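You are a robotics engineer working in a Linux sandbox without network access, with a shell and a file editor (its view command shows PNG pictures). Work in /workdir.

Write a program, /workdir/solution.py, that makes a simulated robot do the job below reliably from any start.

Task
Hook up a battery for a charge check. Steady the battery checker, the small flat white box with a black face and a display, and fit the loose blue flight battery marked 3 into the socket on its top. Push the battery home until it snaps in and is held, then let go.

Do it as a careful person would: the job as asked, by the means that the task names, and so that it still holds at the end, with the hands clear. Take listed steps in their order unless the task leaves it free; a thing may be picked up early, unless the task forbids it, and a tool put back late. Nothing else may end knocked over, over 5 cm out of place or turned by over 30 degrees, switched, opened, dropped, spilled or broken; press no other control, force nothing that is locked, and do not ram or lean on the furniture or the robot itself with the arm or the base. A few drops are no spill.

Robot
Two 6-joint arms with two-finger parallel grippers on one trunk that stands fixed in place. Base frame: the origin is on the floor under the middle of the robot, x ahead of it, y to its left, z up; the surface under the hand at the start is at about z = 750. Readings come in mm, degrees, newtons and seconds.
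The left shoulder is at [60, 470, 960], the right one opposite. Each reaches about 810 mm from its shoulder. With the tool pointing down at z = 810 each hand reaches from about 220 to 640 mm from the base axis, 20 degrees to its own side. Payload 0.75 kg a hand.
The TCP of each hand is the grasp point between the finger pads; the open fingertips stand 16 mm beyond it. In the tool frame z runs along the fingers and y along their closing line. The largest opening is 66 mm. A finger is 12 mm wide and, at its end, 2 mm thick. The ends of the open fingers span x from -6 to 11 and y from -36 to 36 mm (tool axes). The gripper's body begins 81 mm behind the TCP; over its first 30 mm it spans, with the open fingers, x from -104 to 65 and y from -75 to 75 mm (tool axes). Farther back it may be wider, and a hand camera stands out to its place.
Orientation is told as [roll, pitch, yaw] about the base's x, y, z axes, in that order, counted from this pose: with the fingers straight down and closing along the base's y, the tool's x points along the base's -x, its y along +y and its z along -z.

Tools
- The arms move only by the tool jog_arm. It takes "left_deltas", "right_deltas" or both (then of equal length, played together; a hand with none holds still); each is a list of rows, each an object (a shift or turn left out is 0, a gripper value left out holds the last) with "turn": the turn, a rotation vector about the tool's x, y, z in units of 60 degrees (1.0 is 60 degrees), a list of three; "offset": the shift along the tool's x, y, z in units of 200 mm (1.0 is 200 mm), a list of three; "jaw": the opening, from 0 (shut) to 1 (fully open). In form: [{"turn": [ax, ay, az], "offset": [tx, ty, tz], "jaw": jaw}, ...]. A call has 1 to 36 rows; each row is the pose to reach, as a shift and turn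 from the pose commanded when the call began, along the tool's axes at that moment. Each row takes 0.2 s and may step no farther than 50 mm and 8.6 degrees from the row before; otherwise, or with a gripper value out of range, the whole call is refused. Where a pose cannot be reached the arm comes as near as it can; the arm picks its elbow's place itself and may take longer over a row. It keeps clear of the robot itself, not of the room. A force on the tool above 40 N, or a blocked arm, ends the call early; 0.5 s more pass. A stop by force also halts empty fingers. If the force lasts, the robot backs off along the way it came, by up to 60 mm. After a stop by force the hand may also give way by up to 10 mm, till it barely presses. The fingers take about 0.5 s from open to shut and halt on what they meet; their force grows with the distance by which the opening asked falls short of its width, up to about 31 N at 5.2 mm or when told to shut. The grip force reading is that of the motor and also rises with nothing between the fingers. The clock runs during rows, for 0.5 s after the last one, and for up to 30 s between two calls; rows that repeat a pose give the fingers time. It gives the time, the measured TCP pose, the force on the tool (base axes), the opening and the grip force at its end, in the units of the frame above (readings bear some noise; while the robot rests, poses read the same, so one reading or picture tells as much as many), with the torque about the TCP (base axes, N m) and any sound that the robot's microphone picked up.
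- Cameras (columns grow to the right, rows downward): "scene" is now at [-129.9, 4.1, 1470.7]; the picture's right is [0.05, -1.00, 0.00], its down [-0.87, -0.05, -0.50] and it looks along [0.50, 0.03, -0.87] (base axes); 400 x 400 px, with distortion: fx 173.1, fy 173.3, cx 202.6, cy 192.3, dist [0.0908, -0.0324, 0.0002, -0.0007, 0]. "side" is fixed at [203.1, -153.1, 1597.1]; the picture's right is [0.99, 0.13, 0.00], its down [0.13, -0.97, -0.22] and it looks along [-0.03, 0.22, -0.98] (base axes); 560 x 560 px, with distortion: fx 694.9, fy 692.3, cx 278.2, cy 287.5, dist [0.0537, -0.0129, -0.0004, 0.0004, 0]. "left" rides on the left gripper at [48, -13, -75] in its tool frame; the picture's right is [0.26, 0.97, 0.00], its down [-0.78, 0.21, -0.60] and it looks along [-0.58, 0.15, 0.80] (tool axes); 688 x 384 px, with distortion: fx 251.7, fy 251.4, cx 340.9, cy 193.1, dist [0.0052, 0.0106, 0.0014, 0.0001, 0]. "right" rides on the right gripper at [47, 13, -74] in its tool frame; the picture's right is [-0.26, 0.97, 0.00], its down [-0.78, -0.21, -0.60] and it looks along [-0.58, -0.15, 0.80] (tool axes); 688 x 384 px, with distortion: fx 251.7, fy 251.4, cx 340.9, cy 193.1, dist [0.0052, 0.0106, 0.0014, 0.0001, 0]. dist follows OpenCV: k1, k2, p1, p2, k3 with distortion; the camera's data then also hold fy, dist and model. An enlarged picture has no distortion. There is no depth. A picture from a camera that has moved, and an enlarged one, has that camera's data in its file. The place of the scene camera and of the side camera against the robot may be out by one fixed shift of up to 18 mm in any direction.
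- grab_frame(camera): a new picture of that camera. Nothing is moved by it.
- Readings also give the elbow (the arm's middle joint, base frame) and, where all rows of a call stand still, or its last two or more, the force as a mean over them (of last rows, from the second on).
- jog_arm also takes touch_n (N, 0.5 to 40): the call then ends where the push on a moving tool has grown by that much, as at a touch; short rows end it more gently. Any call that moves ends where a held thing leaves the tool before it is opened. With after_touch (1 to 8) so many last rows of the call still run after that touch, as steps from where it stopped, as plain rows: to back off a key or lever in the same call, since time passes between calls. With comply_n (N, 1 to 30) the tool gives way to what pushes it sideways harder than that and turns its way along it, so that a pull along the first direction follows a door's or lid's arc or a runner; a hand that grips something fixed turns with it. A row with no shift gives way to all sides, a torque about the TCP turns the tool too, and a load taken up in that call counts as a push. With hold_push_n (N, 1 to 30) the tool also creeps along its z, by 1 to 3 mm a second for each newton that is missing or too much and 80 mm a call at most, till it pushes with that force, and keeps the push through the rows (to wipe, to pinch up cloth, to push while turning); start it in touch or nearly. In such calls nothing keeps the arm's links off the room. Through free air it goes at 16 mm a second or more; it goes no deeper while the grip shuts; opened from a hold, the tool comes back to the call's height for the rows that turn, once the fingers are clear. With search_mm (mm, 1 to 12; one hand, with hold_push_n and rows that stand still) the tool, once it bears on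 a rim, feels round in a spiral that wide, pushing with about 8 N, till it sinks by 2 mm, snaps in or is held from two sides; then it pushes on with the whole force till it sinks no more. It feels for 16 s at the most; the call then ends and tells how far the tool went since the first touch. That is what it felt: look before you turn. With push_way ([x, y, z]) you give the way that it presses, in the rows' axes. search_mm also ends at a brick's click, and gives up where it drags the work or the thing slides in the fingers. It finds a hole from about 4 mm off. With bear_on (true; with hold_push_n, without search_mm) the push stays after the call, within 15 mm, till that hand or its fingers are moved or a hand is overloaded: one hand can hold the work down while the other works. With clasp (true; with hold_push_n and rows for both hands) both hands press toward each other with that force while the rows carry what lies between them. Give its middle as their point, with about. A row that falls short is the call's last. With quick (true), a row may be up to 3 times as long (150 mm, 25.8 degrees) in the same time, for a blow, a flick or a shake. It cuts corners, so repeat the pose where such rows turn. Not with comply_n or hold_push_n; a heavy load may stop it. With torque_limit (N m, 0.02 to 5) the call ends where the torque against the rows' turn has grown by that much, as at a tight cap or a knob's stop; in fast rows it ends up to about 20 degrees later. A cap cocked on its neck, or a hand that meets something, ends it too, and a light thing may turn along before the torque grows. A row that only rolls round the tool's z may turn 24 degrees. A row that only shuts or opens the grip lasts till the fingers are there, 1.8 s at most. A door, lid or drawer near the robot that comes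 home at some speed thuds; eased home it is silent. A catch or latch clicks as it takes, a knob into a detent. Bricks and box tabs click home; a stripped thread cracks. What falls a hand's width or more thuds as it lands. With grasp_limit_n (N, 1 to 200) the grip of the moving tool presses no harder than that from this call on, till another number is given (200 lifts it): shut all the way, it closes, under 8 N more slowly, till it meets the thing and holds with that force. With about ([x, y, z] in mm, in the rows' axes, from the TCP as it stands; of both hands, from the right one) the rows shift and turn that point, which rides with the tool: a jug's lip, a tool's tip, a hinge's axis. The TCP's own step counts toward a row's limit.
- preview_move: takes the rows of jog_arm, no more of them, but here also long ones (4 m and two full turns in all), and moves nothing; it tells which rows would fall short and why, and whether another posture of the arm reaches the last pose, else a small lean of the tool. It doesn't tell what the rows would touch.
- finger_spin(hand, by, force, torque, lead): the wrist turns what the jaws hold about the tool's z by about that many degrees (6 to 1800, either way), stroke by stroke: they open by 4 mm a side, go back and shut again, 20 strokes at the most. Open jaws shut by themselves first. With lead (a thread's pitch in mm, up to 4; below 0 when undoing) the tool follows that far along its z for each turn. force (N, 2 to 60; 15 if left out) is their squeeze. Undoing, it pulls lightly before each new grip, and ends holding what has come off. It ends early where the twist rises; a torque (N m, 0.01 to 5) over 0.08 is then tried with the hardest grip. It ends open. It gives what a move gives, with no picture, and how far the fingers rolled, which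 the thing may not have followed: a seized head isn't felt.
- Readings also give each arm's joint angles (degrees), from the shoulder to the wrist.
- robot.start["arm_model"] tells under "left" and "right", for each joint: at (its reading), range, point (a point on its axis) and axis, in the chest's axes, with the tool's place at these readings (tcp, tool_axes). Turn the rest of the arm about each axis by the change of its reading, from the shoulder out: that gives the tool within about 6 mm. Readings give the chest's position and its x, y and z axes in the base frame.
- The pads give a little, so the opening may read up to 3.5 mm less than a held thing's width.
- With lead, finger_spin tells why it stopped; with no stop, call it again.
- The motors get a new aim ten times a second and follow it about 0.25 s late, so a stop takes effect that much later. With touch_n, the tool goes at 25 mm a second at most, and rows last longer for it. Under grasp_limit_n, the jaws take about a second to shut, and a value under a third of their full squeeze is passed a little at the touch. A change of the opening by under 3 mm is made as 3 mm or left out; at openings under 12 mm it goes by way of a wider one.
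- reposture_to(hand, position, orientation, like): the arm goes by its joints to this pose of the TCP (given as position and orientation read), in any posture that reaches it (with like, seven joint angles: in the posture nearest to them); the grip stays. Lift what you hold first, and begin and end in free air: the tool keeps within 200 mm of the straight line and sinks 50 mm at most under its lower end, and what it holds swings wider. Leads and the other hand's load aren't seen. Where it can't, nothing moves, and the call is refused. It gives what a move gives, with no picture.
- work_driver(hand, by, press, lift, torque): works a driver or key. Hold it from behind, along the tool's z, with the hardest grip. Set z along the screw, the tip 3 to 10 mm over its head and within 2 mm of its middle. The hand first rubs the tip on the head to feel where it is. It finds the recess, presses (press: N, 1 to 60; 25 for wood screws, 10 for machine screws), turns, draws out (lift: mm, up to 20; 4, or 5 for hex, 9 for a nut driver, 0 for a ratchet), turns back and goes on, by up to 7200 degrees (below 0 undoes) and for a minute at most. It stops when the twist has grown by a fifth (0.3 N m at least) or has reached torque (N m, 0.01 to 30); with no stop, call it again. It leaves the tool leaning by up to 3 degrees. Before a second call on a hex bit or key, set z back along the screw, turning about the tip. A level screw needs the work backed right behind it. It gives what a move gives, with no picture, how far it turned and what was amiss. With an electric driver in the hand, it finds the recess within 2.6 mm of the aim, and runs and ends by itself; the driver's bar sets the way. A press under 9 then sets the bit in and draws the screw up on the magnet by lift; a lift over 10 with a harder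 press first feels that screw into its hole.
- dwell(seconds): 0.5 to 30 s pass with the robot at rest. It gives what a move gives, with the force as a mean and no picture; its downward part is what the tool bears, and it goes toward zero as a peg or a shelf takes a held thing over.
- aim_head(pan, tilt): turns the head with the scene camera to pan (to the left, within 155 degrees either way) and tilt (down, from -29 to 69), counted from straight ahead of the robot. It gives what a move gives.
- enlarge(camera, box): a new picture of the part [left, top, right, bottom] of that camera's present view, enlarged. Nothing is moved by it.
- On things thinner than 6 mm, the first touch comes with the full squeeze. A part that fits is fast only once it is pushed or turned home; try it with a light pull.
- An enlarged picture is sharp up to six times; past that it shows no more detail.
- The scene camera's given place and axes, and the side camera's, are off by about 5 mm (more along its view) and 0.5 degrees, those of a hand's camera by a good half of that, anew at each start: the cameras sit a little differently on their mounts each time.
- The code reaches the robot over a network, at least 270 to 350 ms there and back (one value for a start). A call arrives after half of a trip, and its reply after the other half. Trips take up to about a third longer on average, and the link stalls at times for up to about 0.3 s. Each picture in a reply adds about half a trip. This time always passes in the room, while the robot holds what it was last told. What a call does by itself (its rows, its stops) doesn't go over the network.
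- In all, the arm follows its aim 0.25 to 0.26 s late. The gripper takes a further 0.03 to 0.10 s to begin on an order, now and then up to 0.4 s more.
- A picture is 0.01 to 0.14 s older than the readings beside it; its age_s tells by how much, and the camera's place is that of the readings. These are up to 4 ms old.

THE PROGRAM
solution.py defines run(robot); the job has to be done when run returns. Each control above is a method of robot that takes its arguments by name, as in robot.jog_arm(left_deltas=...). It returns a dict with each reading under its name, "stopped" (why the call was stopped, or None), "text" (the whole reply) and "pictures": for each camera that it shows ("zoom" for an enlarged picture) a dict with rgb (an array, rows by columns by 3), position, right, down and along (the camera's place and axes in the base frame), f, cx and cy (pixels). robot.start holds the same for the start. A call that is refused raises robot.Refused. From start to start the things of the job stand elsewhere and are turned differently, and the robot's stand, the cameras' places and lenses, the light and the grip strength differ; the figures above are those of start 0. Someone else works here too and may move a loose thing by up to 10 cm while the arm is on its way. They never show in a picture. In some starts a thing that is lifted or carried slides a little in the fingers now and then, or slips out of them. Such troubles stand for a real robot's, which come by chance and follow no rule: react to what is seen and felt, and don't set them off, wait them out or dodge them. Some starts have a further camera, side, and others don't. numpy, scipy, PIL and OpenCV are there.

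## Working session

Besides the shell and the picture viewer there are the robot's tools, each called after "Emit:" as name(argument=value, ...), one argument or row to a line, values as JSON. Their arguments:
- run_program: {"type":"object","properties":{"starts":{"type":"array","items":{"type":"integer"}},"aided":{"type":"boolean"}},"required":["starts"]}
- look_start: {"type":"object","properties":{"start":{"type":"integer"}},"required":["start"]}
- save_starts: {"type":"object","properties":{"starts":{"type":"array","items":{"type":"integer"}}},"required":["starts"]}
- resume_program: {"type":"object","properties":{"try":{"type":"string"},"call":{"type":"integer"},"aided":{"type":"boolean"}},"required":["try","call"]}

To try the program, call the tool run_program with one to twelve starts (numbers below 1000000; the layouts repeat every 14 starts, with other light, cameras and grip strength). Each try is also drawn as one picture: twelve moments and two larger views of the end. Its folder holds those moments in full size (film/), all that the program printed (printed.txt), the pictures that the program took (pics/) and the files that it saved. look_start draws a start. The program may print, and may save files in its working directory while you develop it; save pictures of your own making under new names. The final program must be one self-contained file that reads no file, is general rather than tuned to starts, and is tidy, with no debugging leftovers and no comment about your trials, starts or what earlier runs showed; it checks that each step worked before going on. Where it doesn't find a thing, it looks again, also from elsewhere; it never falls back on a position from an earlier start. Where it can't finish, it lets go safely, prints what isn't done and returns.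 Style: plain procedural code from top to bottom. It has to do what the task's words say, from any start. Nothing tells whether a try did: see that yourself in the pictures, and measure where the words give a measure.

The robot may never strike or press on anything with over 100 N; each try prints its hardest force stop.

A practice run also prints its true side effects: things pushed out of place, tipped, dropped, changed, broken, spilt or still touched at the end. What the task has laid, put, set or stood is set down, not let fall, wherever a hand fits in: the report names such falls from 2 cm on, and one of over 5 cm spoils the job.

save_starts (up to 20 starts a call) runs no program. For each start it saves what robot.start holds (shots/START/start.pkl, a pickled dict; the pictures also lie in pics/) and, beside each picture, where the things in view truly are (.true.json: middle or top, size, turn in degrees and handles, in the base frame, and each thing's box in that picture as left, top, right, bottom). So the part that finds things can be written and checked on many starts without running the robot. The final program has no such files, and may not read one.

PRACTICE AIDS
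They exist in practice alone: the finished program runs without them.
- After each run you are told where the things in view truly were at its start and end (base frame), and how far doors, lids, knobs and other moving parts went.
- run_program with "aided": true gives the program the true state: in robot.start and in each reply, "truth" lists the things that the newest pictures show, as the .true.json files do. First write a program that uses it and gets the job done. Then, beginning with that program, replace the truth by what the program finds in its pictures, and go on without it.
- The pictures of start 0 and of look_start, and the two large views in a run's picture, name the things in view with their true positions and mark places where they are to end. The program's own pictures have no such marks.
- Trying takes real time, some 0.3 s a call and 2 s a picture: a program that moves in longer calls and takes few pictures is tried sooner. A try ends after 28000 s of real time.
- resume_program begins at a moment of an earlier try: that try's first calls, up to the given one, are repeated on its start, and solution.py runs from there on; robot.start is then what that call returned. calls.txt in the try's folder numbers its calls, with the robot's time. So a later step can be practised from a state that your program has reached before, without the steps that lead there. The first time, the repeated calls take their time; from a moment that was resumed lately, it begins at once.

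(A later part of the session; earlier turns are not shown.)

```bash
cd /workdir && cat dev/n/1_see.py
```

```text
# Finding the checker and the battery in a picture

def camera_pose(pic):
    axes = Rotation.from_matrix(np.column_stack([pic["right"], pic["down"], pic["along"]]))
    return frame(axes.as_matrix(), pic["position"])


def project(pic, points):
    local = (np.asarray(points, float) - pic["position"]) @ np.column_stack([pic["right"], pic["down"], pic["along"]])
    depth = np.maximum(local[..., 2], 1.0)
    return np.stack([pic["cx"] + pic["f"] * local[..., 0] / depth,
                     pic["cy"] + pic.get("fy", pic["f"]) * local[..., 1] / depth], -1)


def layers(pic):
    rgb = pic["rgb"].astype(np.float32)
    return [rgb[..., 0], 1.5 * np.maximum(0.85 * rgb[..., 2] - rgb[..., 0], 0)]


def sample(image, uv):
    uv = uv.astype(np.float32)
    return cv2.remap(image, uv[..., 0], uv[..., 1], cv2.INTER_LINEAR, borderMode=cv2.BORDER_REPLICATE)


def behind(eye, points, low, high):
    """Which points a box hides from the eye."""
    way = points - eye
    way = np.where(np.abs(way) < 1e-9, 1e-9, way)
    a, b = (np.asarray(low) - eye) / way, (np.asarray(high) - eye) / way
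    enter, leave = np.minimum(a, b).max(1), np.maximum(a, b).min(1)
    return (enter < leave) & (enter < 0.995) & (leave > 0)


def outline(model, eye):
    """Points on the edges that a model shows to the eye, with their directions, brighter sides and layers."""
    unit, lines = np.eye(3), []
    for low, high, z, corner, bright, layer in model["prints"]:
        for along, across in ((0, 1), (1, 0)):
            for side, level in ((1, low[across]), (-1, high[across])):
                start = (low[along] + corner) * unit[along] + level * unit[across] + z * UP
                lines.append((start, along, high[along] - low[along] - 2 * corner, unit[across] * side * bright, layer, None))
    for index, (low, high, radius, layer) in enumerate(model["blocks"]):
        core = np.array([np.add(low, radius), np.subtract(high, radius)])
        for along, b, c in ((0, 1, 2), (1, 2, 0), (2, 0, 1)):
            for i, j in ((0, 0), (0, 1), (1, 0), (1, 1)):
                start, out = core[0].copy(), (2 * i - 1) * unit[b] + (2 * j - 1) * unit[c]
                start[b], start[c] = core[i, b], core[j, c]
                view = eye - start
                if (out[b] * view[b] > 0) != (out[c] * view[c] > 0):
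                    normal = view[b] * unit[c] - view[c] * unit[b]
                    normal *= np.sign(normal @ out) / np.linalg.norm(normal)
                    lines.append((start + radius * normal, along, core[1, along] - core[0, along], -normal, layer, index))
    edges, owners = [], []
    for start, along, length, bright, layer, owner in lines:
        for step in np.linspace(0, length, int(length) + 2):
            edges.append([*(start + step * unit[along]), *unit[along], *bright, layer])
            owners.append(-1 if owner is None else owner)
    edges, owners, shown = np.array(edges), np.array(owners), True
    for index, (low, high, _, _) in enumerate(model["blocks"]):
        shown &= (owners == index) | ~behind(eye, edges[:, :3], low, high)
    edges = edges[shown]
    return edges[:, :3], edges[:, 3:6], edges[:, 6:9], edges[:, 9].astype(int)


def guesses(pic, model, centre, span, headings, count):
    """The best flat placements of a model within span of centre, by matching edge directions in a view from above."""
    grid, radius = model["grid"], model["radius"]
    ticks = np.arange(-span - radius, span + radius, 1 / grid)
    xs, ys = np.meshgrid(centre[0] + ticks, centre[1] + ticks)
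    uv = project(pic, np.stack([xs, ys, np.full_like(xs, centre[2] + model["top"])], -1))
    inside = ((uv > 0) & (uv < np.array(pic["rgb"].shape[1::-1]) - 1)).all(-1)
    pixels = pic["f"] / np.linalg.norm(centre - pic["position"]) / grid
    fields = []
    for image in layers(pic):
        flat = cv2.GaussianBlur(sample(cv2.GaussianBlur(image, (0, 0), 0.4 * pixels + 0.1), uv), (0, 0), 1.1)
        gy, gx = np.gradient(flat)
        fields += [g * inside / (np.hypot(gx, gy) + 6.0) for g in (gx, gy)]
    fields = np.dstack(fields).astype(np.float32)
    size, found = int(2 * radius * grid) + 1, []
    for yaw in headings:
        rotation = turned(z=yaw)
        eye = (pic["position"] - centre) @ rotation
        points, _, bright, layer = outline(model, eye)
        points = eye + (points - eye) * ((model["top"] - eye[2]) / (points[:, 2] - eye[2]))[:, None]
        u, v = np.round(((points @ rotation.T)[:, :2] + radius) * grid).astype(int).clip(0, size - 1).T
        stencil = np.zeros((size, size, 4), np.float32)
        for axis in (0, 1):
            np.add.at(stencil, (v, u, 2 * layer + axis), (bright @ rotation.T)[:, axis] / len(points))
        score = cv2.matchTemplate(fields, stencil, cv2.TM_CCORR)
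        for _ in range(2):
            _, best, _, (u, v) = cv2.minMaxLoc(score)
            found.append((best, yaw, xs[v, u] + radius, ys[v, u] + radius))
            cv2.circle(score, (u, v), int(0.3 * radius * grid), 0, -1)
    poses = []
    for _, yaw, x, y in sorted(found, reverse=True):
        pose = frame(turned(z=yaw), (x, y, centre[2]))
        if len(poses) < count and all(np.any(np.greater(gap(pose, other), (6, 20))) for other in poses):
            poses.append(pose)
    return poses


def edge_offsets(pic, images, model, pose, reach, cover):
    """The model's edge points in view, their normals in the picture and how far the real edges lie along these."""
    eye = carried(inverse(pose), pic["position"])
    points, along, bright, layer = outline(model, eye)
    world = carried(pose, points)
    uv = project(pic, world)
    tangent = project(pic, carried(pose, points + 0.1 * along)) - uv
    tangent /= np.linalg.norm(tangent, axis=1, keepdims=True) + 1e-9
    normal = tangent[:, ::-1] * [1, -1]
    normal *= np.sign(((project(pic, carried(pose, points + 0.1 * bright)) - uv) * normal).sum(1))[:, None]
    seen = ((uv > 3) & (uv < np.array(images[0].shape[::-1]) - 4)).all(1)
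    for place, low, high in cover:
        seen &= ~behind(carried(inverse(place), pic["position"]), carried(inverse(place), world), low, high)
    if seen.sum() < 30:
        return None
    points, uv, tangent, normal, layer = points[seen], uv[seen], tangent[seen], normal[seen], layer[seen]
    scale = pic["f"] / np.linalg.norm(points - eye, axis=1).mean()
    steps = np.linspace(-1, 1, 49) * max(reach * scale, 2.5)
    slope = np.zeros((len(uv), len(steps)), np.float32)
    for index, image in enumerate(images):
        for shift in (-1.5, 0, 1.5):
            line = (uv + shift * tangent)[:, None] + steps[:, None] * normal[:, None]
            rise = sample(image, line + normal[:, None]) - sample(image, line - normal[:, None])
            slope += rise * (layer == index)[:, None] / 3
    inner = slope[:, 1:-1]
    peaks = (inner >= slope[:, :-2]) & (inner > slope[:, 2:]) & (inner > 6)
    merit = peaks * np.sqrt(np.abs(inner)) * (1 - 0.5 * np.abs(steps[1:-1]) / steps[-1])
    best, rows = merit.argmax(1) + 1, np.arange(len(uv))
    before, at, after = (slope[rows, best + k] for k in (-1, 0, 1))
    fine = np.clip((before - after) / np.minimum(2 * (before - 2 * at + after), -1e-6), -0.5, 0.5)
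    return points, uv, normal, steps[best] + fine * (steps[1] - steps[0]), peaks.any(1), scale, seen.mean()


def refine(pic, model, guess, play, cover=(), reaches=(5, 3.5, 2.5, 1.5, 1, 0.7, 0.7)):
    """Fits a model's edges to a picture, within play (mm, degrees) of the guess; gives the pose and the share that fits."""
    images = [cv2.GaussianBlur(image, (0, 0), 0.8) for image in layers(pic)]
    shift, prior = np.zeros(6), 1 / np.square(play)

    def pose_at(change):
        return guess @ frame(Rotation.from_rotvec(change[3:], degrees=True).as_matrix(), change[:3])

    def errors_at(change):
        return ((project(pic, carried(pose_at(change), points)) - uv) * normal).sum(1) - offset

    for reach in reaches:
        measured = edge_offsets(pic, images, model, pose_at(shift), reach, cover)
        if measured is None:
            return guess, 0.0
        points, uv, normal, offset, found, scale, in_view = measured
        errors = errors_at(shift)
        jacobian = np.column_stack([(errors_at(shift + 0.01 * unit) - errors) / 0.01 for unit in np.eye(6)])
        step, width = np.zeros(6), max(0.25 * reach * scale, 0.5)
        for _ in range(6):
            weight = found / (1 + ((errors + jacobian @ step) / width) ** 2) ** 2 / (4 * width) ** 2
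            step = -np.linalg.solve(jacobian.T @ (weight[:, None] * jacobian) + np.diag(prior),
                                    jacobian.T @ (weight * errors) + prior * shift)
        shift += step
    fitting = found & (np.abs(errors_at(shift)) < max(0.35 * scale, 0.8))
    return pose_at(shift), fitting.mean() * min(1.0, in_view / 0.4)


def locate(pic, model, expect, span, cover=(), tilt=3.0):
    """The fit of a model where it is expected, or a clearly better one within span of that."""
    best = refine(pic, model, expect, (8, 8, 8, tilt, tilt, 8), cover)
    to_beat = best[1] + 0.1
    for height in (0, -12, 12):
        if to_beat > 0.85:
            break
        for guess in guesses(pic, model, expect[:3, 3] + height * UP, span, heading(expect) + np.arange(-15, 16, 5), 3):
            fit = refine(pic, model, guess, (8, 8, 8, 3, 3, 8), cover)
            if fit[1] > to_beat:
                best, to_beat = fit, fit[1]
    return best


def blueness(pic, battery, x, z):
    """How blue a line along the battery looks: about 0 on the white label and 0.4 on the bare wrap."""
    uv = project(pic, carried(battery, [(x, y, z) for y in np.linspace(-17, 17, 18)]))
    red, _, blue = sample(pic["rgb"], uv[None])[0].astype(float).T
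    return np.mean((blue - red) / (blue + red + 10))


def colours_fit(pic, model, pose):
    """Whether a battery's upper side has its label where the model has it, or is bare where the model is."""
    band, label = (blueness(pic, pose, side * model["box"][1][0] / 2, model["top"]) for side in (-1, 1))
    return label < min(band - 0.03, 0.2) if model["prints"] else min(band, label) > 0.2


def display_lit(pic, checker):
    """Whether dark figures stand on the checker's pale display, as they do while a battery is connected."""
    ys, xs = np.mgrid[0:18:0.25, -39:5:0.25]
    patch = sample(layers(pic)[0], project(pic, carried(checker, np.stack([xs, ys, np.full_like(xs, FACE_Z)], -1))))
    ground = cv2.morphologyEx(patch, cv2.MORPH_CLOSE, np.ones((21, 21)))
    return np.mean(ground - patch > 0.25 * ground + 12) > 0.085
```

```bash
cd /workdir && cat dev/n/2_arm.py dev/n/3_move.py
```

```text
# The arms' shape and reach

JOINT_LOW = np.array([-150.0, 9.0, 16.0, -175.0, 10.0, -175.0])
JOINT_HIGH = np.array([150.0, 150.0, 160.0, 175.0, 126.0, 175.0])
JOINT_SPARE = np.array([5.0, 2.5, 13.0, 9.0, 9.0, 9.0])


def arm_from(start, hand):
    model = start["arm_model"][hand]
    chest = frame(np.array(start["chest axes"]).T, start["chest position"])
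    chain = carried(chest, [model["point"][1], model["point"][3], model["point"][5], model["tcp"]])
    return {"shoulder": chain[0], "links": np.linalg.norm(np.diff(chain, axis=0), axis=1)}


def joints_for(arm, poses):
    """Waist, shoulder, elbow, forearm roll, wrist bend and tool roll for each of these tool poses."""
    poses = np.reshape(poses, (-1, 4, 4))
    upper, fore, hand = arm["links"]
    x, y, z = (poses[:, :3, 3] - hand * poses[:, :3, 2] - arm["shoulder"]).T
    span = np.clip(np.sqrt(x * x + y * y + z * z), 50, upper + fore - 0.01)
    waist = np.arctan2(y, x)
    rise = np.arctan2(z, np.hypot(x, y)) + np.arccos((span ** 2 + upper ** 2 - fore ** 2) / (2 * span * upper))
    elbow = np.arccos((span ** 2 - upper ** 2 - fore ** 2) / (2 * upper * fore))
    forearm = Rotation.from_euler("ZY", np.c_[waist, elbow - rise])
    wrist = (forearm.inv() * Rotation.from_matrix(poses[:, :3, :3] @ turned(y=-90))).as_euler("XYX")
    return np.degrees(np.c_[waist, rise, elbow, wrist])


def poses_for(arm, joints):
    """The tool poses, and the forearm's directions, at these joint angles."""
    joints = np.reshape(joints, (-1, 6))
    waist, rise, elbow = joints[:, :3].T
    upper = Rotation.from_euler("ZY", np.c_[waist, -rise], degrees=True)
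    forearm = Rotation.from_euler("ZY", np.c_[waist, elbow - rise], degrees=True)
    hand = forearm * Rotation.from_euler("XYX", joints[:, 3:], degrees=True)
    poses = np.tile(np.eye(4), (len(joints), 1, 1))
    poses[:, :3, :3] = hand.as_matrix() @ turned(y=90)
    poses[:, :3, 3] = arm["shoulder"] + sum(link.apply([length, 0, 0])
                                            for link, length in zip((upper, forearm, hand), arm["links"]))
    return poses, forearm.apply([1, 0, 0])


def in_reach(arm, poses, spare=1.0):
    joints = joints_for(arm, poses)
    return ((joints > JOINT_LOW + spare * JOINT_SPARE) & (joints < JOINT_HIGH - spare * JOINT_SPARE)).all(1)


def balls_of(arm, poses, opening):
    """Centres and radii of balls that cover hand and forearm at each pose; the first 16 are the fingers."""
    balls = [(x, side * (opening / 2 + y), z, radius) for side in (-1, 1) for x, y, z, radius in
             ((5, 1, 12, 6), (3, 3, 0, 9), (-5, 7, -16, 11), (7, 7, -16, 11),
              (-11, 12, -36, 15), (11, 12, -36, 15), (-7, 11, -62, 16), (7, 11, -62, 16))]
    balls += [(x, y, -95, 20) for x in (-11, 11) for y in (-60, -36, -12, 12, 36, 60)]
    balls += [(54, -12, -82, 15), (54, 12, -82, 15), (-45, 0, -120, 16), (-84, 0, -122, 31),
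              (0, 0, -130, 30), (0, 0, -165, 32)]
    balls, poses = np.array(balls, float), np.reshape(poses, (-1, 4, 4))
    centres = balls[:, :3] @ poses[:, :3, :3].transpose(0, 2, 1) + poses[:, None, :3, 3]
    wrist = poses[:, :3, 3] - arm["links"][2] * poses[:, :3, 2]
    forearm = poses_for(arm, joints_for(arm, poses))[1]
    centres = np.concatenate([centres] + [(wrist - back * forearm)[:, None] for back in range(0, 201, 50)], 1)
    return centres, np.r_[balls[:, 3], 38, 42, 44, 44, 44]


def room_around(balls):
    """Clearance of each posture from the robot's deck and, but for the fingers, from the bench and its clutter."""
    centres, radii = balls
    x, y, z = np.moveaxis(centres, -1, 0)
    deck = np.hypot(np.maximum(x - DECK_EDGE, 0), np.maximum(z - DECK_TOP, 0)) - radii
    clutter = np.interp(x + radii, (380, 450), (0, 1)) * np.interp(y + radii, (110, 170), (22, 65))
    bench = z - radii - TABLE_Z - clutter
    return np.minimum(deck.min(1), bench[:, 16:].min(1))


def room_beside(checker, balls):
    """Clearance of each posture from the checker."""
    (centres, radii), (low, high) = balls, CHECKER["box"]
    local = carried(inverse(checker), centres)
    return (np.linalg.norm(local - local.clip(low, high), axis=2) - radii).min(1)


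def room_between(these, those):
    """Clearance of each of these postures from all of those."""
    centres, radii = those[0].reshape(-1, 3), np.tile(those[1], len(those[0]))
    return np.min([(cdist(these[0][:, k], centres) - radii).min(1) - radius for k, radius in enumerate(these[1])], 0)


# Planning

# A grip is the hand's turn about the upright and its lean away from its camera's side.
SIDE_GRIPS = [(turn, lean) for lean in (0, -12, 12, -24, 24, -34, 34) for turn in (-90, 90)]
END_GRIPS = [(turn, lean) for lean in (0, -18, 18, 38, -38) for turn in (0, 180)]


def fingertips_at(axes, spot):
    """The tool pose with these axes that has the fingertips over a spot and their lowest corner at its height."""
    return frame(axes, spot + UP * TIP_HALF_WIDTH * abs(axes[2, 0]) - axes @ TIP)


def grip_pose(grip):
    """The tool on the battery, with the fingertips just above its underside."""
    turn, lean = grip
    return fingertips_at(turned(y=lean, z=turn) @ DOWN, (0, -3.0 if turn % 180 else 0, TIP_CLEARANCE))


def gape(grip):
    return GAPE if grip[0] % 180 else WIDEST


def steady_poses():
    """Ways to press the shut fingertips on the checker's face, with space to skid and the camera well above it."""
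    way, lean, roll = np.mgrid[0:360:15, 22:55:8, 0:360:20].reshape(3, -1)
    poses = []
    for axes in Rotation.from_euler("ZYZ", np.c_[way, lean, roll], degrees=True).as_matrix() @ DOWN:
        for spot in ((-34, -21), (-34, 22), (-14, -21), (-14, 22), (1, -23), (0, 23)):
            x, y = spot + 14 * axes[:2, 2]
            if (axes @ (48, 0, -91))[2] > 52 and -39 < x < 7 and abs(y) < 27:
                poses.append(fingertips_at(axes, (*spot, FACE_Z)))
    return np.array(poses)


def room_at(rig, hand, grip, batteries, height, checker=None):
    """Clearance of a hand on its way down to a grip on each of these batteries; below zero where it cannot get there."""
    room = np.inf
    for rise in (0, height):
        poses = np.reshape(raised(batteries, rise) @ grip_pose(grip), (-1, 4, 4))
        joints, balls = joints_for(rig[hand], poses), balls_of(rig[hand], poses, gape(grip))
        spare = (np.minimum(joints - JOINT_LOW, JOINT_HIGH - joints) / JOINT_SPARE).min(1)
        room = np.minimum(room, np.minimum(room_around(balls), 100 * (spare - 1)))
        if checker is not None:
            room = np.minimum(room, room_beside(checker, balls) + 2)
    return room


def grasps_at(rig, battery, grips, checker):
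    """The ways (hand, grip) in which the battery can be taken where it lies, the most upright first."""
    beside = checker if battery[2, 3] < checker[2, 3] + FACE_Z / 2 else None
    return [(hand, grip) for grip in grips for hand in HANDS if room_at(rig, hand, grip, battery, 60, beside)[0] > 0]


def fitting_plans(rig, checker):
    """For each hand and grip on the battery, the other hand's steadying pose that leaves most room."""
    plans, display, poses = [], carried(checker, (-12, 9, FACE_Z)), steady_poses()
    for fit, hold in (HANDS, HANDS[::-1]):
        steady = poses[in_reach(rig[hold], checker @ poses) & in_reach(rig[hold], raised(checker, 60) @ poses, 0.3)]
        if not len(steady):
            continue
        holding = balls_of(rig[hold], checker @ steady, 0)
        own_room = room_around(holding)
        for grip in SIDE_GRIPS:
            tool = checker @ in_socket(SEAT_Y) @ grip_pose(grip)
            fit_room = room_at(rig, fit, grip, checker @ in_socket(SEAT_Y), 30)[0]
            if fit_room < 0:
                continue
            fitting = balls_of(rig[fit], [tool, raised(tool, 35)], GAPE)
            room = np.minimum(room_between(holding, fitting), np.minimum(own_room, fit_room) + 10)
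            sight = np.linspace(display, (tool @ rig[fit]["mount"])[:3, 3], 12)
            view = room_between(holding, (sight[None], np.zeros(len(sight))))
            merit = (np.interp(room, (-50, 22, 40), (-50, 22, 27)) + np.minimum(own_room, 35) / 5 + np.minimum(view, 15) / 2
                     + 3 * steady[:, 2, 0] - abs(grip[1]) / 3)
            for hand, pose in rig["tried"]:
                merit -= 6 * (hand == hold) * (np.einsum("nij,ij->n", steady[:, :3, :3], pose[:3, :3]) > 2.8)
            best = merit.argmax()
            if room[best] > 0:
                plans.append({"fit": fit, "grip": grip, "steady": steady[best], "merit": merit[best], "room": room[best], "view": view[best]})
    return plans


def resting_place(rig, checker, grasps):
    """A free place on the bench at which the battery can be held in each of these ways, given as (hand, grip)."""
    places = np.array([frame(turned(z=yaw), (x, y, TABLE_Z)) for x in range(250, 391, 20)
                       for y in range(-200, 141, 20) for yaw in range(0, 360, 15)])
    outside = np.abs((places[:, :3, 3] - checker[:3, 3]) @ checker[:3, :2]) - CHECKER["box"][1][:2]
    merit = np.minimum(np.linalg.norm(np.maximum(outside, 0), axis=1) - 55, 25)
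    for hand, grip in grasps:
        merit = np.minimum(merit, room_at(rig, hand, grip, places, 60, checker))
    best = (merit - np.abs(places[:, 1, 3]) / 100).argmax()
    if merit[best] < 0:
        raise Setback("there is no place on the bench at which to pass the battery on")
    return places[best]


# Moving the arms

def tool_pose(reply, hand):
    return frame(turned(*reply[hand + "_orientation"]) @ DOWN, reply[hand + "_position"])


def set_up(robot):
    """For each arm: its shape, its commanded pose, how far each joint's command leads it when moving down
    and up, its camera with the error in that camera's depth, and the offset between the places that it reads
    and those that the head sees."""
    rig = {"robot": robot, "reply": robot.start, "head": robot.start["pictures"]["scene"],
           "grasp": None, "fit": "left", "tried": [], "doubted": set()}
    for hand in HANDS:
        tool, lens = tool_pose(robot.start, hand), robot.start["pictures"][hand]
        rig[hand] = dict(arm_from(robot.start, hand), aim=tool, lens=lens, mount=inverse(tool) @ camera_pose(lens),
                         lead=np.array([[-0.2, -0.6, -0.3, -0.15, -0.25, -0.25], [0.2, 1.2, 0.3, 0.15, 0.25, 0.25]]),
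                         offset=np.zeros(3), depth=0.0, astray=False)
    return rig


def where(rig, hand):
    return tool_pose(rig["reply"], hand)


def opening(rig, hand):
    return rig["reply"][hand + "_width"]


def other(hand):
    return HANDS[1 - HANDS.index(hand)]


def move(rig, hand, goals, jaw=None, pace=25.0, rest=1, **options):
    """Commands a hand through the goals in straight lines, pace mm a row; jaw is the opening in mm."""
    arm, path = rig[hand], []
    for a, b in zip([arm["aim"]] + goals, goals):
        shift, turn = gap(a, b)
        count = int(max(shift / pace, turn / 7.0)) + 1
        path += [between(a, b, (k + 1) / count) for k in range(count)]
    path += [path[-1]] * rest
    for first in range(0, len(path), 24):
        steps = [inverse(arm["aim"]) @ pose for pose in path[first:first + 24]]
        rows = [{"offset": (step[:3, 3] / 200).tolist(), "turn": (rotvec(step[:3, :3]) / 60).tolist()} for step in steps]
        if jaw is not None:
            rows = [dict(row, jaw=jaw / WIDEST) for row in rows]
        reply = rig["reply"] = rig["robot"].jog_arm(**{hand + "_deltas": rows}, **options)
        arm["aim"] = arm["aim"] @ steps[-1]
        if reply["stopped"] or "out of reach" in reply["text"]:
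            arm["aim"], arm["astray"] = where(rig, hand), True
            raise Setback(f"the {hand} arm was held up ({reply['stopped'] or 'out of reach'})")
    return reply


def set_jaw(rig, hand, jaw, **options):
    return move(rig, hand, [rig[hand]["aim"]], jaw, rest=3, **options)


def settle(rig, hand, goal, within=1.0, tries=3):
    """Brings the measured pose onto the goal in a straight line, taking up each joint's friction first."""
    arm = rig[hand]
    if not in_reach(arm, goal, 0.0)[0]:
        raise Setback(f"the {hand} arm cannot reach its place")
    for _ in range(tries):
        shift, turn = gap(where(rig, hand), goal)
        bears_down = arm["aim"][2, 3] + 12 < where(rig, hand)[2, 3] > goal[2, 3]
        if bears_down or (shift < within and turn < 1.5 * within):
            break
        now, aimed, wanted = joints_for(arm, [where(rig, hand), arm["aim"], goal])
        way = np.sign(wanted - now) * (np.abs(wanted - now) > 0.04)
        side = ((way > 0).astype(int), np.arange(6))
        taut = aimed + 0.8 * way * np.maximum(way * (arm["lead"][side] - (aimed - now)), 0)
        aimed = taut + np.abs(way) * (wanted - now)
        move(rig, hand, list(poses_for(arm, [taut, aimed])[0]), pace=10.0, rest=4)
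        reached = joints_for(arm, where(rig, hand))[0]
        slid = way * (reached - now) > 0.1
        arm["lead"][side] += 0.6 * slid * np.clip(aimed - reached - arm["lead"][side], -1, 1)


def swing(arm, start, goal):
    """Poses from start to goal along an even turn of the joints, with the height changing evenly too."""
    first, last = joints_for(arm, [start, goal])
    parts = np.linspace(0, 1, int(np.abs(last - first).max() / 12) + 4)[1:]
    poses = poses_for(arm, first + np.outer(parts, last - first))[0]
    poses[:, 2, 3] = start[2, 3] + parts * (goal[2, 3] - start[2, 3])
    return list(poses)


def room_along(rig, hand, poses):
    """Clearance of a hand at these poses from the other arm, the deck and the bench."""
    moving, still = (balls_of(rig[name], frame(None, -rig[name]["offset"]) @ np.array(places), opening(rig, name))
                     for name, places in ((hand, poses), (other(hand), where(rig, other(hand)))))
    return np.where(in_reach(rig[hand], poses, 0.1), np.minimum(room_between(moving, still), room_around(moving) + 10), -99)


def travel(rig, hand, goal, jaw=None):
    """Takes a hand to the goal through free air, by a detour where the direct way lacks room."""
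    arm, start = rig[hand], rig[hand]["aim"]
    wanted = min(30, room_along(rig, hand, [start, goal]).min() - 3)
    routes = [[goal]]
    top = max(start[2, 3], goal[2, 3])
    climbs = (0,) if holds(rig, hand) else (0, 70)
    stops = [(x, y, top + climb) for climb in climbs for x in (280, 325, 370) for y in range(-300, 301, 50)]
    for stop in sorted(stops, key=lambda at: np.linalg.norm(at - start[:3, 3]) + np.linalg.norm(at - goal[:3, 3])):
        routes.append([frame(start[:3, :3], stop), frame(goal[:3, :3], stop), goal])
    best_room, best_path = -np.inf, None
    for route in routes:
        path = [pose for a, b in zip([start] + route, route) for pose in swing(arm, a, b)]
        room = room_along(rig, hand, path).min()
        if room > best_room:
            best_room, best_path = room, path
        if room >= wanted:
            break
    if best_room < min(wanted, 0):
        raise Setback(f"the {hand} arm has no free way")
    move(rig, hand, best_path, jaw)


def touch_down(rig, hand, contact, steps):
    """Comes down on the pose at which a touch is expected, until the hand has not followed so many small steps."""
    settle(rig, hand, raised(contact, 8), 0.0, 1)
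    heights = [where(rig, hand)[2, 3]]
    while len(heights) <= steps or heights[-1 - steps] - heights[-1] > 0.8 * steps:
        if heights[-1] < contact[2, 3] - 30:
            raise Setback(f"the {hand} hand finds nothing under it")
        move(rig, hand, [raised(rig[hand]["aim"], -2.5)])
        heights.append(where(rig, hand)[2, 3])


def relax(rig, hand):
    """Takes away whatever push the hand's command still makes."""
    move(rig, hand, [raised(where(rig, hand), 2)], pace=6.0)


def lift(rig, hand, height):
    """Draws a hand straight up, with most care over the first stretch."""
    start = where(rig, hand)
    for part in sorted({min(height, 12), height}):
        settle(rig, hand, raised(start, part), 3.0, 2)


def holds(rig, hand):
    return rig["grasp"] is not None and rig["grasp"][0] == hand


def park(rig, hand):
    """Takes a hand out to its own side; one that holds the battery stays low and keeps its wrist as it is."""
    arm, y = rig[hand], 280 if hand == "left" else -280
    goal = frame(DOWN, (330, y, 930))
    if holds(rig, hand):
        goals = []
        for x in (315, 335, 355):
            (x0, y0), (x1, y1) = np.array([arm["aim"][:2, 3], (x, y)]) - arm["shoulder"][:2]
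            turn = turned(z=np.degrees(np.arctan2(y1, x1) - np.arctan2(y0, x0)))
            goals.append(frame(turn @ arm["aim"][:3, :3], (x, y, arm["aim"][2, 3])))
        goal = goals[np.minimum(room_along(rig, hand, goals), 35).argmax()]
    if gap(where(rig, hand), goal)[0] > 30:
        travel(rig, hand, goal)
    if arm["astray"]:
        here = {name: rig["reply"][f"{hand}_{name}"] for name in ("position", "orientation")}
        with suppress(rig["robot"].Refused):
            reply = rig["robot"].reposture_to(hand=hand, like=rig["reply"][hand + "_joint angles"], **here)
            arm["aim"], arm["astray"], rig["reply"] = where(rig, hand), False, reply


# Looking

def close_up(rig, camera, points, margin):
    """An enlarged picture that frames these points."""
    lens = rig["head"]
    if camera in HANDS:
        pose = where(rig, camera) @ rig[camera]["mount"]
        lens = dict(rig[camera]["lens"], position=pose[:3, 3], right=pose[:3, 0], down=pose[:3, 1], along=pose[:3, 2])
    size = np.array(lens["rgb"].shape[1::-1])
    uv = project(lens, points).clip(0, size)
    low, high = uv.min(0) - margin, uv.max(0) + margin
    extent = size * np.clip(((high - low) / size).max(), 1 / 6, 1)
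    corner = ((low + high - extent) / 2).clip(0, size - extent)
    box = np.round(np.r_[corner, corner + extent]).astype(int).tolist()
    pic = rig["robot"].enlarge(camera=camera, box=box)["pictures"]["zoom"]
    depth = rig[camera]["depth"] if camera in HANDS else 0.0
    return dict(pic, position=pic["position"] + depth * np.array(pic["along"]))


def around(model, pose, span):
    return corners(pose, *(np.array(model["box"]) + np.outer([-1, 1], [span, span, 0])))


def fingers(tool, width):
    """Boxes that stand for the fingers where they hide things from a camera."""
    pieces = ((10, 5, 8, 17), (11, 9, -4, 8), (12, 14, -16, -4), (15, 19, -28, -16), (18, 25, -40, -28), (25, 30, -62, -40))
    return [(tool, (-wide, y, near), (wide, y + thick, far))
            for wide, thick, near, far in pieces for y in (width / 2, -width / 2 - thick)]


def hand_look(rig, hand, model, expect, span):
    """Where a hand's camera sees the thing, in that hand's own reckoning."""
    cover = fingers(where(rig, hand), opening(rig, hand))
    for reach in (span, span + 25):
        pic = close_up(rig, hand, around(model, expect, reach), 12)
        pose, score = locate(pic, model, expect, reach + 5, cover)
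        if score > 0.55:
            return pose
    raise Setback(f"the {hand} camera does not find the {model['name']} where it was")


def look_at_touch(rig, hand, model, expect, contact):
    """Looks at a thing while the fingertips rest at a known height, which shows the error in the camera's depth."""
    seen, along = hand_look(rig, hand, model, expect, 5), (where(rig, hand) @ rig[hand]["mount"])[:3, 2]
    error = (carried(inverse(seen) @ where(rig, hand), TIP)[2] - carried(contact, TIP)[2]) / along[2]
    if abs(rig[hand]["depth"] + error) > 16:
        raise Setback(f"the {hand} hand has come to rest on something else")
    rig[hand]["depth"] += error
    return frame(None, along * error) @ seen


def socket_look(rig, hand, checker, battery, steadying, span=3, tilt=0.1):
    """The checker and the battery as the fitting hand sees them, and whether the display is lit."""
    cover = fingers(where(rig, hand), opening(rig, hand))
    for reach in (span, span + 25):
        pic = close_up(rig, hand, np.r_[around(CHECKER, checker, reach), around(BATTERY, battery, 3)], 12)
        seen, checker_score = locate(pic, CHECKER, checker, reach + 10,
                                     cover + fingers(checker @ steadying, 0) + [(battery, *BATTERY["box"])], tilt)
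        expect = battery if holds(rig, hand) else seen @ inverse(checker) @ battery
        socket = [(seen, np.subtract(low, 0.5), np.add(high, 0.5)) for low, high, _, _ in CHECKER["blocks"][1:]]
        pose, battery_score = locate(pic, BATTERY, expect, 10, cover + socket, min(3 * tilt, 3))
        if min(checker_score, battery_score) > 0.5:
            return seen, pose, display_lit(pic, seen)
    raise Setback(f"the {hand} camera has lost sight of the socket or the battery")


def far_look(rig, camera, model, centre, span):
    """The best fit of a model that lies flat within span of centre, turned any way."""
    reach = span + model["radius"]
    area = corners(frame(None, centre), (-reach, -reach, 0), (reach, reach, 0))
    area[:, 0] = area[:, 0].clip(DECK_EDGE, None)
    pic = close_up(rig, camera, area, 3)
    deck = [(np.eye(4), (-400, -700, 0), (DECK_EDGE, 700, DECK_TOP))]
    play = (8, 8, 8, 3, 3, 8) if camera in HANDS else (8, 8, 2, 0.5, 0.5, 8)
    fits = [refine(pic, model, guess, play, deck, (5, 3, 2, 1.5))
            for guess in guesses(pic, model, np.array(centre, float), span, range(0, 360, 6), 8)]
    if model is not CHECKER:
        fits = [(pose, score * colours_fit(pic, model, pose)) for pose, score in fits]
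    return max(fits, key=lambda fit: fit[1])


def survey(rig, camera, models, patches):
    """Searches these patches of the bench and checks each find in a closer picture; gives its pose and model."""
    for model in models:
        for y in patches:
            pose, score = far_look(rig, camera, model, (335, y, TABLE_Z), 140)
            if score > 0.25:
                pose, score = far_look(rig, camera, model, (*pose[:2, 3], TABLE_Z), 15)
            if score > model["least"]:
                offset = rig[camera]["offset"] if camera in HANDS else np.zeros(3)
                return frame(turned(z=heading(pose)), (*(pose[:3, 3] - offset)[:2], TABLE_Z)), model
    return None


def find(rig, *models):
    """Where and how a thing lies: seen from the head, else with the arms out of the way, else from a free hand."""
    found, name = None, models[0]["name"]
    if name not in rig["doubted"]:
        found = survey(rig, "scene", models[:1], (0, 250, -250))
    if found is None:
        for hand in HANDS:
            park(rig, hand)
        if name not in rig["doubted"]:
            found = survey(rig, "scene", models, (0, 125, -125, 250, -250))
    rig["doubted"].discard(name)
    for hand, side in zip(HANDS, (1, -1)):
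        if found is None and not holds(rig, hand):
            for turn, y in ((140, 80), (0, 40), (90, 220)):
                travel(rig, hand, frame(turned(z=side * turn) @ DOWN, (330, side * y, 920)), jaw=WIDEST)
                found = survey(rig, hand, models, (side * y,))
                if found:
                    break
            park(rig, hand)
    if found is None:
        raise Setback(f"the {name} is not to be seen")
    return found
```

```bash
cd /workdir && cat dev/n/4_steps.py
```

```text
# The steps of the job

def shifted(rig, hand, pose):
    """A pose that the head has seen, in a hand's own reckoning."""
    return frame(None, rig[hand]["offset"]) @ pose


def off_seat(checker, battery):
    return gap(checker @ in_socket(SEAT_Y), battery)


def find_battery(rig, checker):
    """Where the battery lies, on the bench or on the checker's face, and the model for the side that is up."""
    battery, model = find(rig, BATTERY, OVERTURNED, ON_EDGE)
    sight = rig["head"]["position"] - battery[:3, 3]
    on_face = frame(None, sight * FACE_Z / sight[2]) @ battery
    return on_face if np.all(np.abs((inverse(checker) @ on_face)[:2, 3]) < CHECKER["box"][1][:2]) else battery, model


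def approach(rig, hand, model, place, pose, jaw):
    """Goes to 60 mm over a pose on a thing, and sees that the thing is still at its place."""
    expect = shifted(rig, hand, place)
    travel(rig, hand, raised(expect @ pose, 60), jaw)
    rig["doubted"].add(model["name"])
    seen = hand_look(rig, hand, model, expect, 30)
    rig["doubted"].discard(model["name"])
    if gap(seen, expect)[0] > 45:
        raise Setback(f"the {model['name']} has been moved")
    return seen


def straddle(rig, hand, grip, model, battery, height):
    """Steers the open fingers to this height above their place on either side of the battery."""
    for attempt in range(4):
        settle(rig, hand, raised(battery @ grip_pose(grip), height), 1 + height / 12, 2)
        battery = hand_look(rig, hand, model, battery, 5)
        miss = (inverse(battery) @ where(rig, hand) - grip_pose(grip))[:3, 3] - height * UP
        if np.all(np.abs(miss) < np.array([3.0, 4.0, 0.9 + 0.3 * attempt]) + height / 8):
            return battery
    raise Setback("the fingers do not get to their place beside the battery")


def grasp(rig, hand, grip, model, battery):
    """Feels for the surface on either side of the battery and shuts the fingers on it just above that."""
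    seen = approach(rig, hand, model, battery, grip_pose(grip), gape(grip))
    for height in (30, 16):
        seen = straddle(rig, hand, grip, model, seen, height)
    contact = raised(grip_pose(grip), -TIP_CLEARANCE)
    touch_down(rig, hand, seen @ contact, 3)
    seen = look_at_touch(rig, hand, model, seen, contact)
    relax(rig, hand)
    seen = straddle(rig, hand, grip, model, seen, 0)
    relax(rig, hand)
    rig[hand]["offset"] = seen[:3, 3] - battery[:3, 3]
    rig["grasp"], rig["held"] = (hand, grip), inverse(where(rig, hand)) @ seen
    set_jaw(rig, hand, 0)
    if abs(opening(rig, hand) - (19 if grip in SIDE_GRIPS else 46)) > 4.5:
        raise Setback("the fingers have not shut on the battery")


def pick_up(rig, hand, grip, model, battery):
    park(rig, other(hand))
    grasp(rig, hand, grip, model, battery)
    raise_to_carry(rig)


def battery_in_hand(rig):
    hand = rig["grasp"][0]
    return where(rig, hand) @ rig["held"]


def raise_to_carry(rig):
    hand = rig["grasp"][0]
    lift(rig, hand, TABLE_Z + CARRY_HEIGHT + rig[hand]["offset"][2] - battery_in_hand(rig)[2, 3])


def note_grip(rig, battery):
    """Takes note of how the battery sits in the fingers, which must still allow it to be fitted."""
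    hand, grip = rig["grasp"]
    rig["held"] = inverse(where(rig, hand)) @ battery
    slide = inverse(grip_pose(grip) @ rig["held"])
    if not -12 < slide[1, 3] < 7 or slide[2, 3] < -4 or gap(slide, np.eye(4))[1] > 12:
        raise Setback("the battery has slid in the fingers")


def sits_well(rig):
    try:
        note_grip(rig, hand_look(rig, rig["grasp"][0], BATTERY, battery_in_hand(rig), 8))
    except Setback:
        return False
    return True


def let_go(rig):
    hand, grip = rig["grasp"]
    relax(rig, hand)
    rig["grasp"] = None
    set_jaw(rig, hand, gape(grip))
    lift(rig, hand, 35)


def set_down(rig, place):
    hand = rig["grasp"][0]
    goal = shifted(rig, hand, place) @ inverse(rig["held"])
    travel(rig, hand, raised(goal, CARRY_HEIGHT))
    settle(rig, hand, raised(goal, 25), 2, 2)
    touch_down(rig, hand, raised(goal, 8), 3)
    let_go(rig)
    park(rig, hand)


def turn_over(rig, checker, model, battery):
    """Takes the battery by its ends and rolls it a quarter turn toward label up, or first moves it to where that can be done."""
    grasps = grasps_at(rig, battery, END_GRIPS, checker)
    if not grasps:
        raise Setback("the battery is out of reach")
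    lean = 38 if model is OVERTURNED else 0
    hand, grip = min(grasps, key=lambda way: abs(way[1][1] - lean))
    pick_up(rig, hand, grip, model, battery)
    turn, release = grip[0], grip
    if grip[1] == lean:
        battery, release, lean = battery_in_hand(rig), (turn, -47), 0
        if model is ON_EDGE:
            pic, near_side = close_up(rig, hand, around(model, battery, 5), 12), 4.5 if turn else -4.5
            battery = locate(pic, model, battery, 10, fingers(where(rig, hand), opening(rig, hand)))[0]
            if min(blueness(pic, battery, near_side, z) for z in (6, 13)) < 0.15:
                release = (turn, 40)
        rig["held"] = inverse(grip_pose(release))
    set_down(rig, resting_place(rig, checker, [(hand, release), (hand, (turn, lean))]))


def steady(rig, hand, checker, pose):
    """Presses a hand's shut fingertips on the checker's face and leaves them there; gives their pose on it."""
    seen = approach(rig, hand, CHECKER, checker, pose, 0)
    rig["tried"].append((hand, pose))
    for height in (30, 16):
        settle(rig, hand, raised(seen @ pose, height), 1.5, 2)
        seen = hand_look(rig, hand, CHECKER, seen, 5)
    touch_down(rig, hand, seen @ pose, 4)
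    seen = look_at_touch(rig, hand, CHECKER, seen, pose)
    rig[hand]["offset"] = seen[:3, 3] - checker[:3, 3]
    steadying = inverse(seen) @ where(rig, hand)
    x, y, _ = carried(steadying, TIP)
    if not (-46 < x < 12 and abs(y) < 34):
        raise Setback("the fingertips have missed the checker's face")
    return steadying


def bring_over(rig, checker, steadying):
    """Carries the battery to where the socket is in view and the other hand is clear; gives the checker as seen there."""
    hand = rig["grasp"][0]
    seen = shifted(rig, hand, checker)
    over = seen @ in_socket(-10, CARRY_HEIGHT - FACE_Z) @ inverse(rig["held"])
    goals = [over] + [frame(None, turned(z=heading(over) + way) @ (-25, 0, 0)) @ over for way in (0, -45, 45, -90, 90)]
    travel(rig, hand, goals[np.minimum(room_along(rig, hand, goals), 45).argmax()])
    seen, battery, _ = socket_look(rig, hand, seen, battery_in_hand(rig), steadying, 25, 3.0)
    note_grip(rig, battery)
    rig[hand]["offset"] = seen[:3, 3] - checker[:3, 3]
    return seen


def lay(rig, checker, steadying, stages):
    """Steers the battery through stages (y, z, slack) down between the socket's rails, its connector at the end wall."""
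    hand = rig["grasp"][0]
    for y, z, slack in stages:
        for attempt in range(5):
            settle(rig, hand, checker @ in_socket(y, z) @ inverse(rig["held"]), slack / 2, 2)
            checker, battery, lit = socket_look(rig, hand, checker, battery_in_hand(rig), steadying)
            if lit:
                return checker
            note_grip(rig, battery)
            miss = inverse(checker @ in_socket(y, z)) @ battery
            straight = abs(heading(miss)) < 3 and gap(miss, np.eye(4))[1] < 5
            if straight and np.hypot(*miss[:2, 3]) < slack + 0.25 * attempt and miss[2, 3] < 4:
                break
        else:
            raise Setback("the battery does not line up with the socket")
    return checker


def shows_charge(rig, camera, checker):
    return display_lit(close_up(rig, camera, around(CHECKER, checker, 0), 3), checker)


def push_home(rig, checker, steadying):
    """Presses the battery down, harder and harder until it snaps in, and lets go; true where a hand sees it held."""
    hand, hold = rig["grasp"][0], other(rig["grasp"][0])
    checker, battery, lit = socket_look(rig, hand, checker, battery_in_hand(rig), steadying)
    for _ in range(8):
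        if lit or off_seat(checker, battery)[0] > 7 or rig["reply"][hand + "_force"][2] > 24:
            break
        reply = move(rig, hand, [raised(rig[hand]["aim"], -4)], pace=2.0)
        checker, battery, lit = socket_look(rig, hand, checker, battery_in_hand(rig), steadying)
        lit = lit or reply.get("heard") == "snap"
    let_go(rig)
    checker, battery, lit = socket_look(rig, hand, checker, battery, steadying, 8, 3.0)
    lit = lit or shows_charge(rig, hold, hand_look(rig, hold, CHECKER, where(rig, hold) @ inverse(steadying), 5))
    return lit and off_seat(checker, battery)[0] < 3.5


def draw_back(rig):
    """Takes the hands off the work, the fitting hand first, and out to their sides."""
    if rig["grasp"] and opening(rig, rig["grasp"][0]) < 5:
        rig["grasp"] = None
    for hand in (rig["fit"], other(rig["fit"])):
        for _ in range(2):
            try:
                relax(rig, hand)
                if holds(rig, hand):
                    raise_to_carry(rig)
                else:
                    lift(rig, hand, max(TABLE_Z + 75 + rig[hand]["offset"][2] - carried(where(rig, hand), TIP)[2], 0))
                park(rig, hand)
                break
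            except (Setback, rig["robot"].Refused) as setback:
                print("While drawing back:", setback)


def carry_on(rig):
    """Takes the job on from its present state; true once the battery is seen to be home."""
    checker, _ = find(rig, CHECKER)
    if rig["tried"] and not rig["grasp"] and shows_charge(rig, "scene", checker):
        return True
    plans = fitting_plans(rig, checker)
    if not plans:
        raise Setback("the hands cannot both work at the checker")
    if rig["grasp"] and not sits_well(rig):
        set_down(rig, resting_place(rig, checker, [rig["grasp"]]))
    battery, model = (None, BATTERY) if rig["grasp"] else find_battery(rig, checker)
    if model is not BATTERY:
        turn_over(rig, checker, model, battery)
        return False
    grasps = [rig["grasp"]] if rig["grasp"] else grasps_at(rig, battery, SIDE_GRIPS + END_GRIPS, checker)
    if not grasps:
        raise Setback("the battery is out of reach")
    plan = max(plans, key=lambda plan: plan["merit"] + 15 * ((plan["fit"], plan["grip"]) in grasps))
    fit, grip = plan["fit"], plan["grip"]
    print("plan", fit, grip, round(plan["room"]), round(plan["view"]), (fit, grip) in grasps, pp(plan["steady"]))

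    if (fit, grip) not in grasps:
        if rig["grasp"]:
            set_down(rig, resting_place(rig, checker, [rig["grasp"], (fit, grip)]))
        else:
            pick_up(rig, *grasps[0], BATTERY, battery)
        return False

    rig["fit"] = fit
    lies_in_socket = battery is not None and np.all(np.less(off_seat(checker, battery), (5, 15)))
    if battery is not None and not lies_in_socket:
        pick_up(rig, fit, grip, BATTERY, battery)
    park(rig, fit)
    if rig["grasp"] and not sits_well(rig):
        return False
    steadying = steady(rig, other(fit), checker, plan["steady"])
    stages = [(-6, 15, 3.5), (-3.5, 7, 1.8), (SEAT_Y - 0.3, 2, 1.4)]
    if lies_in_socket:
        grasp(rig, fit, grip, BATTERY, battery)
        seen = socket_look(rig, fit, shifted(rig, fit, checker), battery_in_hand(rig), steadying, 10, 3.0)[0]
        stages = stages[-1:]
    else:
        seen = bring_over(rig, checker, steadying)
    return push_home(rig, lay(rig, seen, steadying, stages), steadying)


def run(robot):
    rig = set_up(robot)
    done, trouble = False, "it does not snap in"
    for _ in range(16):
        try:
            done = carry_on(rig)
        except (Setback, robot.Refused) as setback:
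            trouble = str(setback)
            print("Setback:", trouble)
        draw_back(rig)
        if done:
            print("The battery is home and held, and the display shows its charge.")
            return
    with suppress(Setback, robot.Refused):
        if rig["grasp"]:
            set_down(rig, resting_place(rig, find(rig, CHECKER)[0], [rig["grasp"]]))
    print(f"Not done: the battery is not fitted ({trouble}).")
```

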